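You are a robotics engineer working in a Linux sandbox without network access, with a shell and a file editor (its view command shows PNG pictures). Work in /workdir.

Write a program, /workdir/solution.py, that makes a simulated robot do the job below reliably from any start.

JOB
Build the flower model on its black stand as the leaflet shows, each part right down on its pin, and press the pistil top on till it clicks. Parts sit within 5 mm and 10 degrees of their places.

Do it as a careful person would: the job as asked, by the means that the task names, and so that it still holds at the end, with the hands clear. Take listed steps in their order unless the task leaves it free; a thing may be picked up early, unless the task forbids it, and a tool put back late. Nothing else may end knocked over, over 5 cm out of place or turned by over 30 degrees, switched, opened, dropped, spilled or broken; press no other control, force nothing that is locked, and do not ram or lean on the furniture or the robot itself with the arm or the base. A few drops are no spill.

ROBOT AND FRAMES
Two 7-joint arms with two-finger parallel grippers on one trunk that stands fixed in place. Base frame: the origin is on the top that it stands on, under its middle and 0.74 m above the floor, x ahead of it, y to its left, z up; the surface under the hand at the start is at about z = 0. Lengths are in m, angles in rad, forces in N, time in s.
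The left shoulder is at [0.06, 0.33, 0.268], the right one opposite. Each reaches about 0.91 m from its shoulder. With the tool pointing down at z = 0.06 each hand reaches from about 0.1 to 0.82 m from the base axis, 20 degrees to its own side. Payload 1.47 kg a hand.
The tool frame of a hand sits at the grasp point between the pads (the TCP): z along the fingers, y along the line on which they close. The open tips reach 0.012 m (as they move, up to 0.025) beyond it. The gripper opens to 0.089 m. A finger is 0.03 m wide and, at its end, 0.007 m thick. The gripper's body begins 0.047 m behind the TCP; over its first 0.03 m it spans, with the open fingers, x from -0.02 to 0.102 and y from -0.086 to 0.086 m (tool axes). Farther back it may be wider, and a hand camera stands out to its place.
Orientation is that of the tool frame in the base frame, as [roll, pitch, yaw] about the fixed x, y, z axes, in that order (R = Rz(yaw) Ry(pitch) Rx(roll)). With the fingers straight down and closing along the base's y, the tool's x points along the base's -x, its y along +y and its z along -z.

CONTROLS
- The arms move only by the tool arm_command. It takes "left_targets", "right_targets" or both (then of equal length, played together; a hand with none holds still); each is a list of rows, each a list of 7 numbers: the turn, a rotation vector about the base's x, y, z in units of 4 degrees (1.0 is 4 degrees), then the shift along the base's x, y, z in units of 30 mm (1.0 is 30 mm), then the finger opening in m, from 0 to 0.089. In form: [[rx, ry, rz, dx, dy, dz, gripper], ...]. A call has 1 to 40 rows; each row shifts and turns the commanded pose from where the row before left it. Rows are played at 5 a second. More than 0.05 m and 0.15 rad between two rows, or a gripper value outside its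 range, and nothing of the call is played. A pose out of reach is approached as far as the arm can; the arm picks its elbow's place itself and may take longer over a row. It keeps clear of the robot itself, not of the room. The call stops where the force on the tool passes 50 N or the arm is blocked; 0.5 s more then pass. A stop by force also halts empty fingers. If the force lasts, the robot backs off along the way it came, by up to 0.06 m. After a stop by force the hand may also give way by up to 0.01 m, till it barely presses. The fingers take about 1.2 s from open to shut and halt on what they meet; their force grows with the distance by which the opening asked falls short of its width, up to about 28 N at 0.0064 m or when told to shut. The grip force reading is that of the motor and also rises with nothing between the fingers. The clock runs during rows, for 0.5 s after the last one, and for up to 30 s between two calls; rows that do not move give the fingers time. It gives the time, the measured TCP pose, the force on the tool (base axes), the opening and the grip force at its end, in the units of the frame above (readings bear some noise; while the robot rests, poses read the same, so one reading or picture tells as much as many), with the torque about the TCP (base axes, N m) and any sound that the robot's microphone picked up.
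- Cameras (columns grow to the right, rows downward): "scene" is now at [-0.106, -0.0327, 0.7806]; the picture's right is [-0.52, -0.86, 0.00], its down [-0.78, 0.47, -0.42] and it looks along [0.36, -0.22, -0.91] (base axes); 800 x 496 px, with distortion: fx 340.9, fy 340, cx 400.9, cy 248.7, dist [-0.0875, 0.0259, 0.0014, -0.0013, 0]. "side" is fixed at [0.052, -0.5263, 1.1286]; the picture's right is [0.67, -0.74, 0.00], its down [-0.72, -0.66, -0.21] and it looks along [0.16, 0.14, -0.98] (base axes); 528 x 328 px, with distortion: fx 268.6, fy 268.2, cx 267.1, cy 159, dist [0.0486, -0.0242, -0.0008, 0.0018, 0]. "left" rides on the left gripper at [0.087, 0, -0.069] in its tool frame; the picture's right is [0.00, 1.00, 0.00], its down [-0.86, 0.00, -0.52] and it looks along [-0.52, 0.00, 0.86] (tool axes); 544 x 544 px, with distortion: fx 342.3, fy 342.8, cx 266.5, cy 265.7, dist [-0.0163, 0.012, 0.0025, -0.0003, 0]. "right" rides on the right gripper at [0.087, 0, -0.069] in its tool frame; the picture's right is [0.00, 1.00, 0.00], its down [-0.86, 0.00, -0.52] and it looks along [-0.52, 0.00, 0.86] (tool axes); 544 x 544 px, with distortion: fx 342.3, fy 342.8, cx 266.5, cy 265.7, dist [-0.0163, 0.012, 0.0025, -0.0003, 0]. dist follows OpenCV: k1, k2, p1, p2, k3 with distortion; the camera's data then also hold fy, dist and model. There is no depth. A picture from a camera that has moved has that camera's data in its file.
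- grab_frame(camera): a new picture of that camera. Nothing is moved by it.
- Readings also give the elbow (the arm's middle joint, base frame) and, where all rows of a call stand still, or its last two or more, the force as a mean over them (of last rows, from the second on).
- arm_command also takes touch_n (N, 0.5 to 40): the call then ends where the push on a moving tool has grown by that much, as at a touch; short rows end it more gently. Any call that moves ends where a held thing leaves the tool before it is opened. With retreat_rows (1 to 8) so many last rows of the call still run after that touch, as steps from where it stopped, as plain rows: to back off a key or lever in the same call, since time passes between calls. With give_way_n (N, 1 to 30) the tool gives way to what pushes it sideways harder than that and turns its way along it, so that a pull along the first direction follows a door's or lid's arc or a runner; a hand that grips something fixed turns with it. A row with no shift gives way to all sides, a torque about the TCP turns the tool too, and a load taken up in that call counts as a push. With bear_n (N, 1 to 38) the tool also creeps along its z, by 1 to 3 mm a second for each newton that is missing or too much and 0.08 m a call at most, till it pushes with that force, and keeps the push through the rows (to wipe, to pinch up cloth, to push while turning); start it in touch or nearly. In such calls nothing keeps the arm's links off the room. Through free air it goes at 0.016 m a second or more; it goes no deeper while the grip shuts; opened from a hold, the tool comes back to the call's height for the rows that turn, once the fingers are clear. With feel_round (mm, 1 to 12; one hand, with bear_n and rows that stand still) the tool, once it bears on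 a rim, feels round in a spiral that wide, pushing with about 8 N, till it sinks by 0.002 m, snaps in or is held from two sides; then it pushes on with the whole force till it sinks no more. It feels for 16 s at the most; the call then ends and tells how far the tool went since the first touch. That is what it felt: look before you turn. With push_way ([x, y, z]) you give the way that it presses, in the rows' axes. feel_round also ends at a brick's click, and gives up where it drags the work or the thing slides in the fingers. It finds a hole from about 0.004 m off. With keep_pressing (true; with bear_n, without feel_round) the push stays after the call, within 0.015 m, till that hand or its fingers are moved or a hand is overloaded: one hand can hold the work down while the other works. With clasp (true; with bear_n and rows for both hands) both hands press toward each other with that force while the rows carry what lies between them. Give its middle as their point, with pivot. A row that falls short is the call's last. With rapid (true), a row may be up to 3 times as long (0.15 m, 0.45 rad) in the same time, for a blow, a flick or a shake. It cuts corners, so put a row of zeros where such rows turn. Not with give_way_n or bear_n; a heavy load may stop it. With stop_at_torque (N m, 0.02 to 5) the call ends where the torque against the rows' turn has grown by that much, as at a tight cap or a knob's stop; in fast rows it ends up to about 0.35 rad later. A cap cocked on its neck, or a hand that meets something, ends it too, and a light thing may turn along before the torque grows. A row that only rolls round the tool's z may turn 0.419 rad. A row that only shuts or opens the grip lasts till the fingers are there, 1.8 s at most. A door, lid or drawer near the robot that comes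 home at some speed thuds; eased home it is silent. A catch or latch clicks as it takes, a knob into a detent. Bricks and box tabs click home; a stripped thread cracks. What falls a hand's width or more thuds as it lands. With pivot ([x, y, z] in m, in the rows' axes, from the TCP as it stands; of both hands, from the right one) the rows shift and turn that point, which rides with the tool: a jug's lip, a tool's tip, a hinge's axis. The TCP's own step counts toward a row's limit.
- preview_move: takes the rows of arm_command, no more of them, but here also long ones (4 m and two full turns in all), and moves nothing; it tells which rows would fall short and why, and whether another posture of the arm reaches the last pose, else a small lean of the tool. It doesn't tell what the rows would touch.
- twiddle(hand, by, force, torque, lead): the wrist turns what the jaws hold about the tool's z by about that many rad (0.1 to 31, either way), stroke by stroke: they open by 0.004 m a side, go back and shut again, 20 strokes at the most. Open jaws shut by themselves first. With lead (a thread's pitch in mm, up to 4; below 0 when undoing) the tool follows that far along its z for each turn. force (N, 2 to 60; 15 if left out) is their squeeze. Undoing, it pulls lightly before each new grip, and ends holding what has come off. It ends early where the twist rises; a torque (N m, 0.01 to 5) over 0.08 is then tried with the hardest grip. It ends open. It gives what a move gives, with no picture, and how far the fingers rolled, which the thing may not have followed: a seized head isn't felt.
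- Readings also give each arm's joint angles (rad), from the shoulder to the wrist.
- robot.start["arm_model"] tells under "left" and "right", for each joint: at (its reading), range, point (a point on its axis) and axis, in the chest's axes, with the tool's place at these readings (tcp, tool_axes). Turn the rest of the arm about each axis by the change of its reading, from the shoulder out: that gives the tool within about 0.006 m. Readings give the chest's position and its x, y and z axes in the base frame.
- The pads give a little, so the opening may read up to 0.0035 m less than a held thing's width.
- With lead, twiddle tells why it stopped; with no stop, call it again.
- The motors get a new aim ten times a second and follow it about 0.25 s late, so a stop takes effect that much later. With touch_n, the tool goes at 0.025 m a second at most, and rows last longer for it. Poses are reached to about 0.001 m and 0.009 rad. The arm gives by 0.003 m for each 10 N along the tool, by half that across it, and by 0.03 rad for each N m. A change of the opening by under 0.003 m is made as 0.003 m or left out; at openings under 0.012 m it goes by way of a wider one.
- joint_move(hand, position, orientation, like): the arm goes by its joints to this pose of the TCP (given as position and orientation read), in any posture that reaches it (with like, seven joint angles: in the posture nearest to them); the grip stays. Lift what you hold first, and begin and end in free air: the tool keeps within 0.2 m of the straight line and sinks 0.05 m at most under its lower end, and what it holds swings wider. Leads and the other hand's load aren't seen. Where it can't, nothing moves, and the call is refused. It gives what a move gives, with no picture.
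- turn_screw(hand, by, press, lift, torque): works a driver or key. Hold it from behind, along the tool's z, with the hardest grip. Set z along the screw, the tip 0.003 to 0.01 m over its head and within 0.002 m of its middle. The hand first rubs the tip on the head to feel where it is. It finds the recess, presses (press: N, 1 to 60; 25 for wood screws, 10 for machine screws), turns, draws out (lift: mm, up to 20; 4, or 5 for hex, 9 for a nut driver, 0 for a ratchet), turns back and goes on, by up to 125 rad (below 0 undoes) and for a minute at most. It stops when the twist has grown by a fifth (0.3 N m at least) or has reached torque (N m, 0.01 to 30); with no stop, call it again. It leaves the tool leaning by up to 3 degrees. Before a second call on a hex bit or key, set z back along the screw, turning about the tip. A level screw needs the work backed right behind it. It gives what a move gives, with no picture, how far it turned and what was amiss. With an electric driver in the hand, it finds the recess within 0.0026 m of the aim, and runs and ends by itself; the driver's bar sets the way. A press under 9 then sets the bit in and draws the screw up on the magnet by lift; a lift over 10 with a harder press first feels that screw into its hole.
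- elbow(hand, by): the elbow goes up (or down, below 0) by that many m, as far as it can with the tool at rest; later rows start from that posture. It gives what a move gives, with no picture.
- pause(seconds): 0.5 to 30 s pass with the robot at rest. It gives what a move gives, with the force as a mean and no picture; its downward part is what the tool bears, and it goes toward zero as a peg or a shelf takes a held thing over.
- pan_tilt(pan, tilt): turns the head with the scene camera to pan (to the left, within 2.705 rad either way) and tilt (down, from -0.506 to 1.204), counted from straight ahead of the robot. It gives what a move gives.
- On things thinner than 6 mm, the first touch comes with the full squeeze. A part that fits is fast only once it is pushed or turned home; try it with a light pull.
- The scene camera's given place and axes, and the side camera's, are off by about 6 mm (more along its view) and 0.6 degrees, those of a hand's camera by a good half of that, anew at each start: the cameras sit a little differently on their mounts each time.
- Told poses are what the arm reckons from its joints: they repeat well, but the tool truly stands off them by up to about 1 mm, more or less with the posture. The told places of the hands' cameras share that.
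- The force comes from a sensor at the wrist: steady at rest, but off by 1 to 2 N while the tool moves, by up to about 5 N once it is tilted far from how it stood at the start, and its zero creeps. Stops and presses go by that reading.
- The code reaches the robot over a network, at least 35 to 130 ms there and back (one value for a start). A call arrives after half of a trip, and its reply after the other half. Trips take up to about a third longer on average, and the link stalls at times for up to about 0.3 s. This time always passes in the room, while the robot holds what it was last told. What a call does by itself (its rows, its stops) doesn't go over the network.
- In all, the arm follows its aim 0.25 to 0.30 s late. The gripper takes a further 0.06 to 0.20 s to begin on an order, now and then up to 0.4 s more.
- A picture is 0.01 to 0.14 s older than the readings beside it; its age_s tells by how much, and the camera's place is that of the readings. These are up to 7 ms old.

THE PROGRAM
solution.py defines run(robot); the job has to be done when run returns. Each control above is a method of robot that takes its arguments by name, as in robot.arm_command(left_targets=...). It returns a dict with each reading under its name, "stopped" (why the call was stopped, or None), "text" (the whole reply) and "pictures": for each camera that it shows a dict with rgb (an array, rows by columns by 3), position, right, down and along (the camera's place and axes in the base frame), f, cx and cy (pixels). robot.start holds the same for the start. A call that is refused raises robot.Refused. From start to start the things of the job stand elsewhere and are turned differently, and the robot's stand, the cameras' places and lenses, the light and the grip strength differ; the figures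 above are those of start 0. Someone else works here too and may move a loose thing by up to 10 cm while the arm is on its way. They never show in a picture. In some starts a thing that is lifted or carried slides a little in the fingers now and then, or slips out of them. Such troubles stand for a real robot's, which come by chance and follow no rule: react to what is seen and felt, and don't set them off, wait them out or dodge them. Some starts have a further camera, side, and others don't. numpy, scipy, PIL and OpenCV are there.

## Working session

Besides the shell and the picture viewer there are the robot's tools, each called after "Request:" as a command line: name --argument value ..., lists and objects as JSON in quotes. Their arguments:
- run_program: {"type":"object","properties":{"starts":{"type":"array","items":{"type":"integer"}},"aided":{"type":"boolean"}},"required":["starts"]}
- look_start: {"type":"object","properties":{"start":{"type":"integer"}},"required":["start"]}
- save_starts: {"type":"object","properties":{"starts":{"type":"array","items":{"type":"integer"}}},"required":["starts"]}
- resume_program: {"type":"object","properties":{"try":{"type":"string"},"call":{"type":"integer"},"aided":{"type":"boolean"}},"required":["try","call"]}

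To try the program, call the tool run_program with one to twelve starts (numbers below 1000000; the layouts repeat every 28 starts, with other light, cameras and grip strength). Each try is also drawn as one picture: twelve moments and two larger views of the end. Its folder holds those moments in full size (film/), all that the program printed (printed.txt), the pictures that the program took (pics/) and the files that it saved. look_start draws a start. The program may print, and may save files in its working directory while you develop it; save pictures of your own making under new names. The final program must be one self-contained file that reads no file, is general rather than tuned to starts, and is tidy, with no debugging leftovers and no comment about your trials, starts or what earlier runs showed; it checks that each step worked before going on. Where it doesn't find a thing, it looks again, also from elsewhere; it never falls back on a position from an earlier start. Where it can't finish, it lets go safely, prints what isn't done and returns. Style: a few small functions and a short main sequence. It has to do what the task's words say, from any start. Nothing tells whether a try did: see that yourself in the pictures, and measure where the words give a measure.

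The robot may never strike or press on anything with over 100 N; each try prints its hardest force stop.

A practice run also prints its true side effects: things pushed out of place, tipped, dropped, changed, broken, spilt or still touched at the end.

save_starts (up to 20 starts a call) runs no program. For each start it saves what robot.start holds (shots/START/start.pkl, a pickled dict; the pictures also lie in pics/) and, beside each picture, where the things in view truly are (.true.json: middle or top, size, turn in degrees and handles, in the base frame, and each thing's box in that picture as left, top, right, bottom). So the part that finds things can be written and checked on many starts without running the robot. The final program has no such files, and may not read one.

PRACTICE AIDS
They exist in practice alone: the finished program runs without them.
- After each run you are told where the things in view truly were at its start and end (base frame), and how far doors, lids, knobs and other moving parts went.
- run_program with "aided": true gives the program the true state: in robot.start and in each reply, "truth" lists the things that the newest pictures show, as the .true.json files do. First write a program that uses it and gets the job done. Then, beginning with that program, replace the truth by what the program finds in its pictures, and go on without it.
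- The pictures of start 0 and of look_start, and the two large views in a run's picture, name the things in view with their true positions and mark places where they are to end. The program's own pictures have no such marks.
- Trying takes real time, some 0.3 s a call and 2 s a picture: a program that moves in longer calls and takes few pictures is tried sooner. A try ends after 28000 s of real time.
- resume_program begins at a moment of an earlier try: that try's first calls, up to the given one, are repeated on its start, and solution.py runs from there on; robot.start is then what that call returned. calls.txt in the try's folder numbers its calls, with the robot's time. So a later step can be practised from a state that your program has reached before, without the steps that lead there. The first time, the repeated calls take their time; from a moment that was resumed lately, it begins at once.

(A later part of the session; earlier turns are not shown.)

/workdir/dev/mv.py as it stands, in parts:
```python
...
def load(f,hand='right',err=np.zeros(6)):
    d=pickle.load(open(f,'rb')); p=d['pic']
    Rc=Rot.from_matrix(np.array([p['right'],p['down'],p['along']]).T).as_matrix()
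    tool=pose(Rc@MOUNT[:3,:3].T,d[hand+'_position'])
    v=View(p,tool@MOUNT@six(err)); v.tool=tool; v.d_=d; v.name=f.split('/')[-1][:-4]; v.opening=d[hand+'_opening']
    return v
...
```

```bash
cd /workdir; cat dev/pm.py dev/zoom.py dev/fit_stand.py dev/chk_cal.py; ls my | head -80; ls runs; python dev/pm.py my/s1.png 4 0.8 runs/010_start1/survey_*.pkl
```

```text
import sys,pickle,cv2,numpy as np
out,cols,sc=sys.argv[1],int(sys.argv[2]),float(sys.argv[3]); ims=[]
for f in sys.argv[4:]:
    im=cv2.resize(pickle.load(open(f,'rb'))['pic']['rgb'][::-1,::-1,::-1],None,fx=sc,fy=sc,interpolation=cv2.INTER_AREA).copy()
    cv2.putText(im,f.split('/')[-1][:-4],(3,12),0,0.45,(255,0,0),1); ims.append(im)
while len(ims)%cols: ims.append(ims[0]*0)
cv2.imwrite(out,np.vstack([np.hstack(ims[i:i+cols]) for i in range(0,len(ims),cols)]))
import sys,glob; sys.path.insert(0,'/workdir/dev')
from mv import *
ERR7=np.r_[np.array([3.6,0,11.23])*MM,np.radians([0.245,0.15,0.16])]
def zoom(v,p,r,size=360):
    X=app(inv(v.T),[p]); 
    if X[0,2]<0.03: return None
    uv=v.px(X)[0]; R=r/X[0,2]*342
    if (uv<R*.5).any() or (uv>543-R*.5).any(): return None
    M=np.array([[-2*R/size,0,uv[0]+R],[0,-2*R/size,uv[1]+R]])
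    im=cv2.warpAffine(v.rgb[:,:,::-1],M,(size,size),flags=cv2.INTER_CUBIC|cv2.WARP_INVERSE_MAP).copy()
    cv2.putText(im,'%s %.0f'%(v.name,X[0,2]*1000),(3,12),0,0.45,(255,0,0),1); return im,X[0,2]
def best(views,p,r,n):
    z=[z for z in (zoom(v,p,r) for v in views) if z is not None]
    return [a for a,b in sorted(z,key=lambda t:t[1])[:n]]
V12=lambda:[load(f,err=ERR12) for f in sorted(glob.glob('runs/004_start12/s*_*.pkl'))]
V7=lambda:[load(f,err=ERR7) for f in sorted(glob.glob('runs/006_start7/*_*.pkl'))]
if __name__=='__main__':
    a=V12();b=V7()
    sheet(best(a,(0.38,-0.21,0.02),0.025,5)+best(a,(0.126,0.047,0.01),0.03,5)+best(b,(0.181,-0.463,0.012),0.05,5)+best(a,(0.335,-0.2,0.04),0.045,5),5,'my/a.png')
import sys,glob; sys.path.insert(0,'/workdir/dev')
from mv import *
P=dict(x=(317.6,2),y=(50.7,2),z=(0,0),yaw=(-178.15,2),rb=(100,2),hb=(18.5,2),cb=(3,1),rd=(71.5,2),zd=(70.5,2),td=(3,1),rs=(40.5,2),zs=(78.7,2),ra=(57.6,2),wa=(7.5,1),
  rleaf=(88,2),aleaf=(52,2),rsep=(61.5,2),rpet=(50,2),rsta=(31,2),fl=(4.4,1),ft=(1.4,.5),fh=(15.5,2),fc=(2,1),fl2=(3.2,1),ft2=(.6,.5),sr=(1.9,.5),sh=(12.8,2),cr=(2.4,.5),ch=(36.8,2),fhl=(16,2),fhp=(16,2),rd2=(70,1),td2=(6,1))
names=list(P)
def build(z):
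    p=dict(zip(names,z)); g=type('G',(),p)
    S=[lathe([(g.rb,0),(g.rb,g.hb-g.cb),(g.rb-g.cb,g.hb)],72),lathe([(g.rd-6,g.zd-g.td2-1),(g.rd,g.zd-g.td),(g.rd2,g.zd)],72),lathe([(g.rs,g.zd),(g.rs,g.zs)],48)]
    def flat(h): return taper([(g.fl,g.ft,0),(g.fl,g.ft,h-g.fc),(g.fl2,g.ft2,h)])
    def rnd(r,h): return lathe([(r,0),(r,h-2.5),(r*.45,h)],12)
    for k in range(5):
        a=np.radians(72*k)
        S.append(moved(turn('z',a),box((g.rs-3,-g.wa,g.zd),(g.ra,g.wa,g.zs))))
        S.append(moved(turn('z',a)@pose(p=(g.rpet,0,g.zs)),flat(g.fhp)))
        S.append(moved(turn('z',a+np.pi/5)@pose(p=(g.rsep,0,g.zd)),flat(g.fh)))
        S.append(moved(turn('z',a+np.pi/5)@pose(p=(g.rsta,0,g.zs)),rnd(g.sr,g.sh)))
    for s in(1,-1): S.append(moved(turn('z',np.pi+s*np.radians(g.aleaf))@pose(p=(g.rleaf,0,g.hb)),flat(g.fhl)))
    S.append(moved(pose(p=(0,0,g.zs)),rnd(g.cr,g.ch)))
    return [(v*MM,f) for v,f in S]
def place(z,v): return turn('z',np.radians(z[3]+90),z[:3]*MM)
if __name__=='__main__':
    views=[load(f,err=ERR12) for f in sorted(glob.glob('runs/004_start12/stand_*.pkl'))]
    z0=np.array([P[n][0] for n in names],float); sig=[P[n][1] for n in names]
    z=z0
    if len(sys.argv)>1: z=shapefit(build,z0,sig,views,place,(4,4,3,3,2,2,2,1.5,1.5,1.5))
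    print({n:round(float(a),2) for n,a in zip(names,z)})
    m=Mesh(build(z),0.9)
    sheet([draw(v,[contour(m,place(z,v),v)],900,pad=5) for v in [views[i] for i in(4,10)]],2,'my/a.png')
import sys,glob; sys.path.insert(0,'/workdir/dev')
from mv import *
L=lambda pat:[load(f) for f in sorted(glob.glob(pat))]
views=L('runs/006_start7/leaf_*.pkl'); e=calibrate(views)
print([round(v.opening,4) for v in views])
ims=[]
for v in (views[1],views[3]):
    c=contour(finger_mesh(v.opening),v.tool,v,creases=False)
    ims.append(draw(v,[c],1.8,boxp=(0,200,543,543)))
views=L('runs/004_start12/stand_*.pkl'); e=calibrate(views)
for v in (views[1],views[3]):
    c=contour(finger_mesh(v.opening),v.tool,v,creases=False)
    ims.append(draw(v,[c],1.8,boxp=(0,200,543,543)))
sheet(ims,2,'my/a.png')
a.png
b.png
m0.png
m1.png
002_start1
003_start1
004_start12
005_start12
006_start7
007_start12
008_start12
009_start2
010_start0
010_start1
010_start2
010_start3
010_start4
010_start5
010_start6
011_start10
011_start11
011_start12
011_start13
011_start7
011_start8
011_start9
```

View /workdir/start0/pics/000_scene.png

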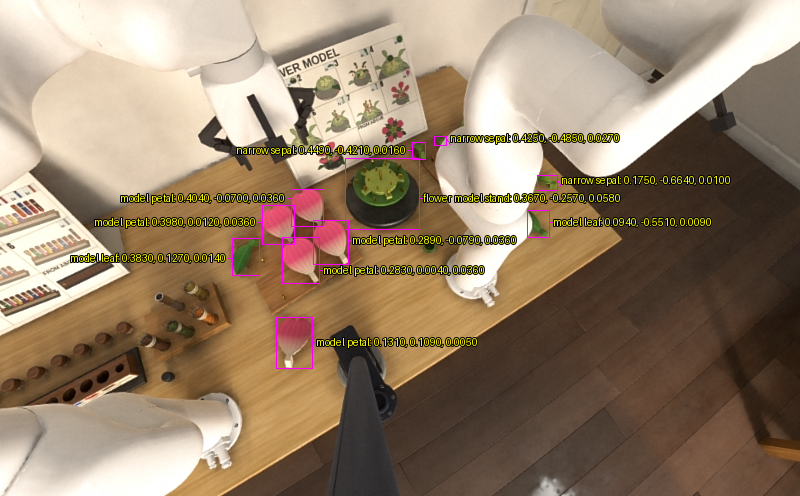

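View /workdir/my/s1.png

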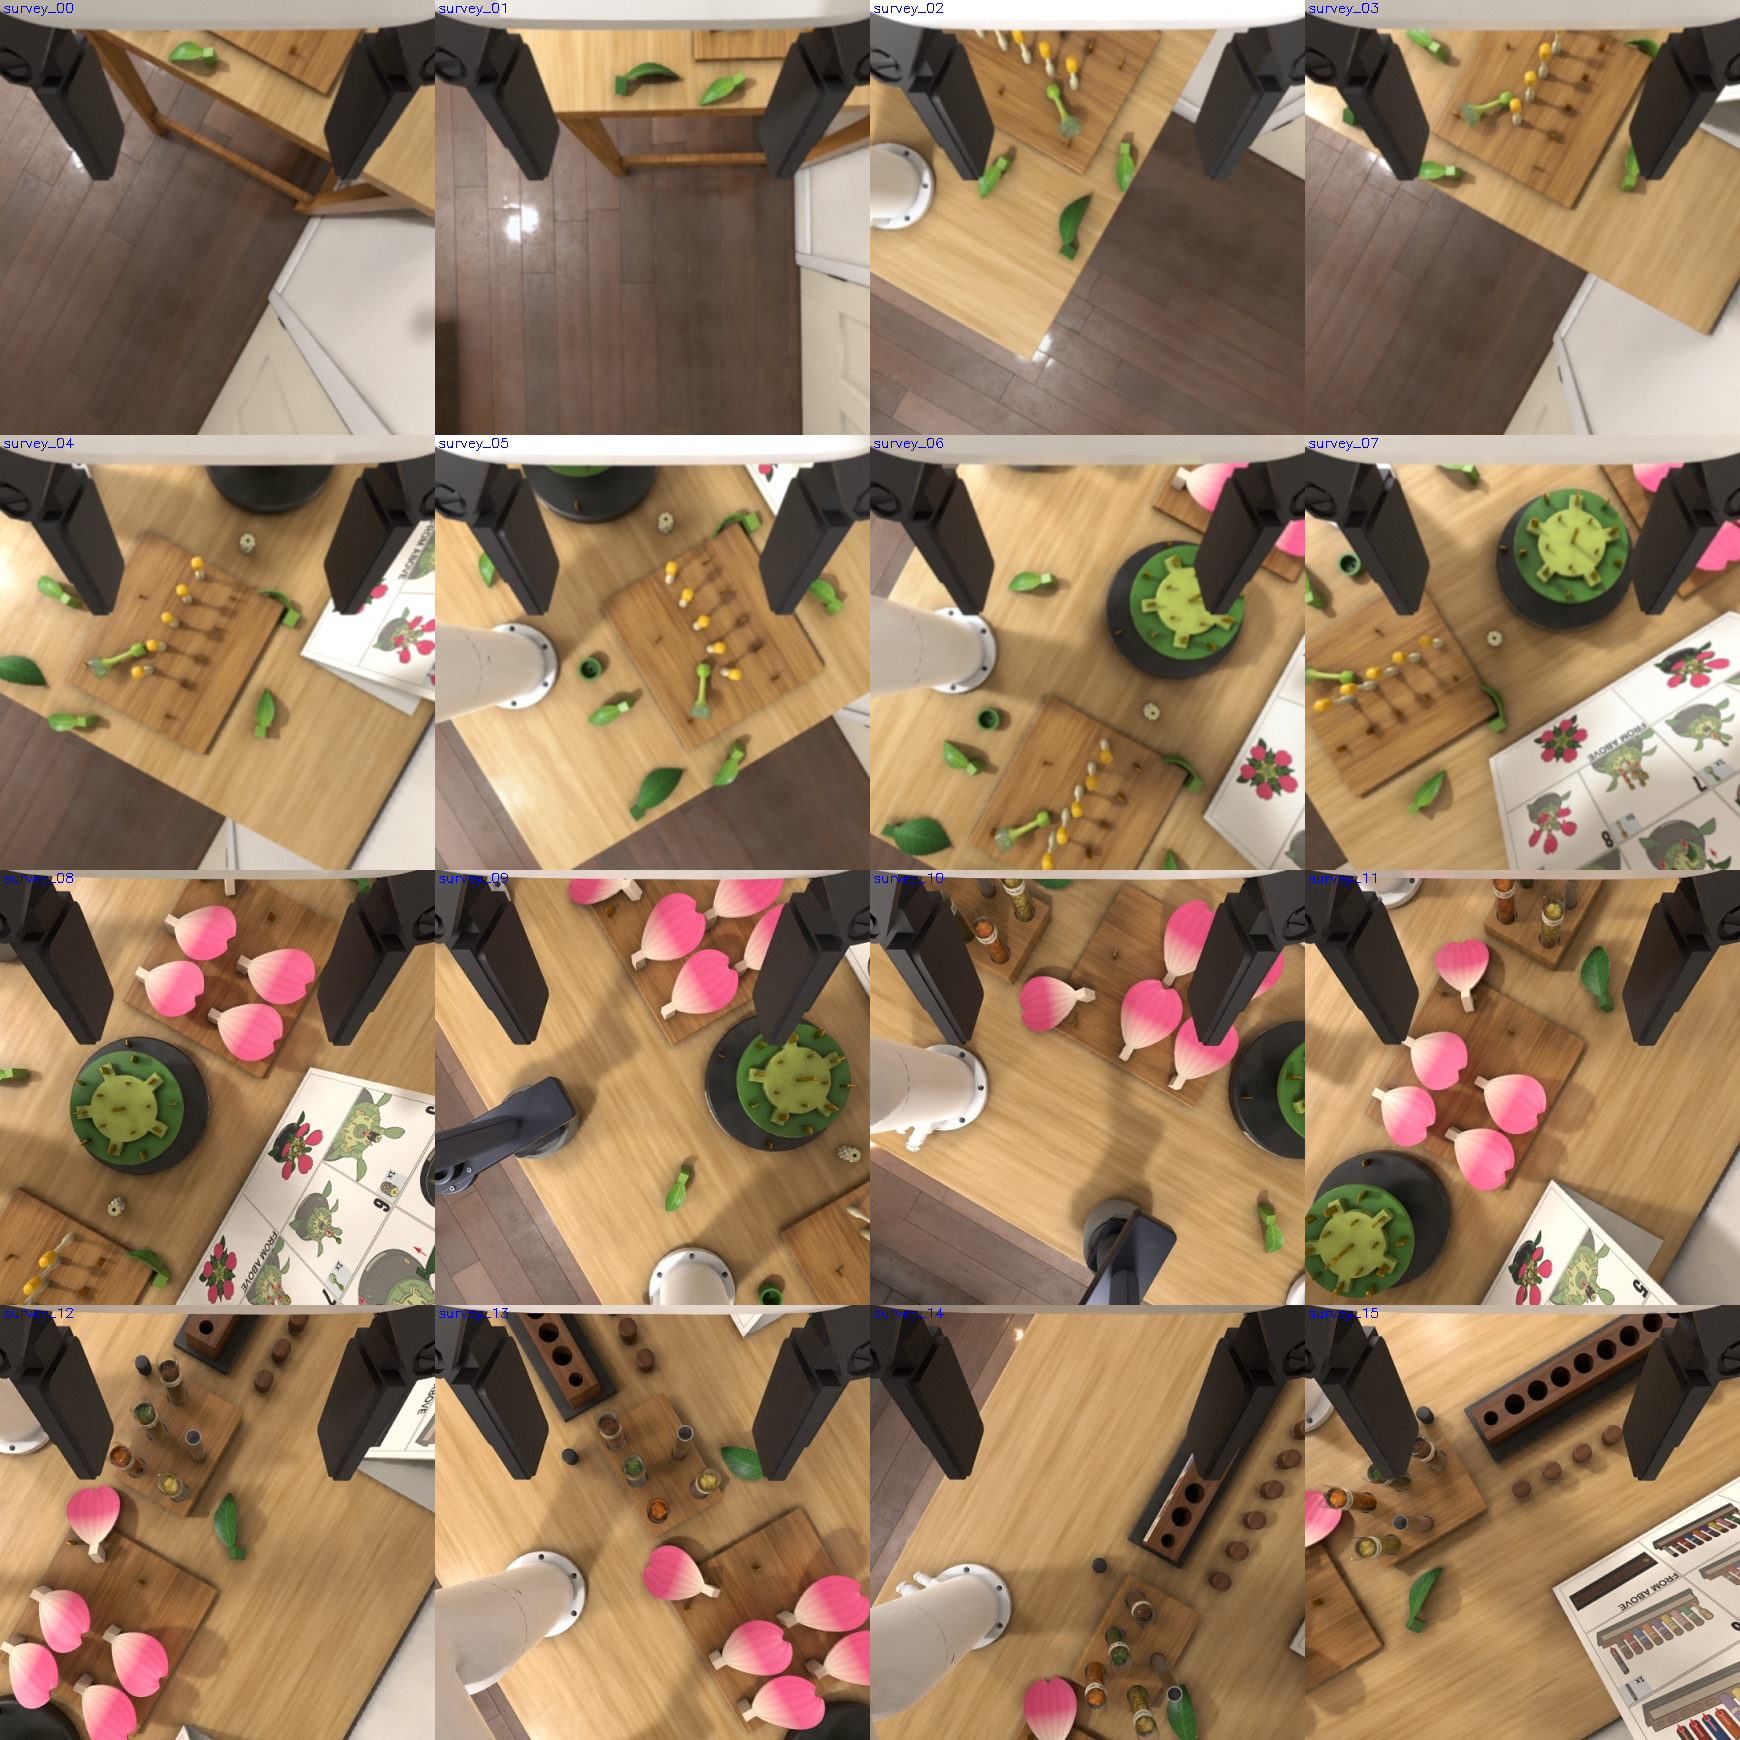

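```bash
cd /workdir; cat > dev/t4.py <<'E'
import pickle,glob,cv2,numpy as np
ims=[]
for s in range(14):
    d=glob.glob(f'runs/01[01]_start{s}')[0]
    H=np.zeros((200,200),np.float32); out=[]
    for hand,rng in (('r',range(2,8)),('l',range(8,16))):
        ms=[]
        for i in rng:
            x=pickle.load(open(f'{d}/survey_{i:02d}.pkl','rb'))['pic']['rgb'].astype(np.float32)
            l=np.log(x+10); a=l[...,1]-l[...,0]; b=l[...,2]-l[...,1]
            k=(x[...,0]>120)&(x[...,0]<250)&(b<-0.2)&(a<-0.05)
            ms.append((np.median(a[k]),np.median(b[k]),np.median(x[...,0][k])))
            k=x.max(2)>60
            if hand=='r' or i<11: H+=np.histogram2d(b[k],a[k],200,[[-1.6,0.8],[-1.4,1.0]])[0]
        ms=np.array(ms); out.append((ms.mean(0).round(2),ms.std(0).round(2)))
    print(s,*out[0],*out[1])
    im=cv2.applyColorMap(np.clip(np.log1p(H)*25,0,255).astype(np.uint8),cv2.COLORMAP_JET); im=cv2.resize(im,(400,400),interpolation=cv2.INTER_NEAREST)
    for v in np.arange(-1.5,1,0.5):
        cv2.line(im,(int((v+1.4)/2.4*400),0),(int((v+1.4)/2.4*400),400),(255,255,255) if v==0 else (90,90,90)); cv2.line(im,(0,int((v+1.6)/2.4*400)),(400,int((v+1.6)/2.4*400)),(255,255,255) if v==0 else (90,90,90))
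    cv2.putText(im,str(s),(3,15),0,.6,(255,255,255),1); ims.append(im)
ims+=[ims[0]*0]*2
cv2.imwrite('my/a.png',np.vstack([np.hstack(ims[i:i+4]) for i in range(0,16,4)]))
E
python dev/t4.py
```

```text
0 [ -0.26  -0.47 195.17] [1.000e-02 1.000e-02 1.151e+01] [ -0.24  -0.45 178.12] [1.000e-02 1.000e-02 1.913e+01]
1 [ -0.2   -0.38 183.5 ] [0.01 0.01 6.32] [ -0.23  -0.39 177.25] [0.01 0.   8.3 ]
2 [ -0.18  -0.33 180.  ] [1.000e-02 1.000e-02 1.522e+01] [-1.7000e-01 -3.3000e-01  1.7088e+02] [1.000e-02 1.000e-02 2.185e+01]
3 [ -0.26  -0.44 192.33] [1.000e-02 1.000e-02 1.281e+01] [ -0.19  -0.38 186.38] [1.000e-02 1.000e-02 2.357e+01]
4 [ -0.23  -0.41 176.67] [0.   0.   9.57] [ -0.22  -0.41 162.12] [1.000e-02 0.000e+00 1.278e+01]
5 [ -0.22  -0.42 198.  ] [0.01 0.01 3.16] [ -0.22  -0.42 158.  ] [0.000e+00 1.000e-02 1.136e+01]
6 [ -0.26  -0.47 184.33] [0.01 0.01 4.53] [ -0.25  -0.44 188.5 ] [0.01 0.01 9.63]
7 [ -0.19  -0.42 171.  ] [0.000e+00 1.000e-02 1.482e+01] [ -0.25  -0.43 166.12] [1.000e-02 1.000e-02 1.983e+01]
8 [ -0.27  -0.47 174.67] [0.01 0.01 9.21] [ -0.23  -0.45 151.88] [0.01 0.   9.12]
9 [ -0.26  -0.43 174.83] [1.000e-02 1.000e-02 1.164e+01] [ -0.27  -0.44 161.38] [1.000e-02 0.000e+00 1.382e+01]
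10 [ -0.27  -0.51 169.83] [0.01 0.01 5.24] [ -0.25  -0.49 164.38] [0.01 0.01 9.07]
11 [-1.6000e-01 -4.2000e-01  1.6683e+02] [1.00e-02 0.00e+00 1.22e+01] [ -0.26  -0.46 155.5 ] [0.000e+00 1.000e-02 1.354e+01]
12 [ -0.25  -0.46 185.67] [1.000e-02 2.000e-02 1.388e+01] [ -0.25  -0.47 196.62] [0.01 0.01 7.78]
13 [ -0.23  -0.44 165.33] [0.01 0.01 6.6 ] [ -0.24  -0.43 175.5 ] [1.000e-02 0.000e+00 1.895e+01]
```

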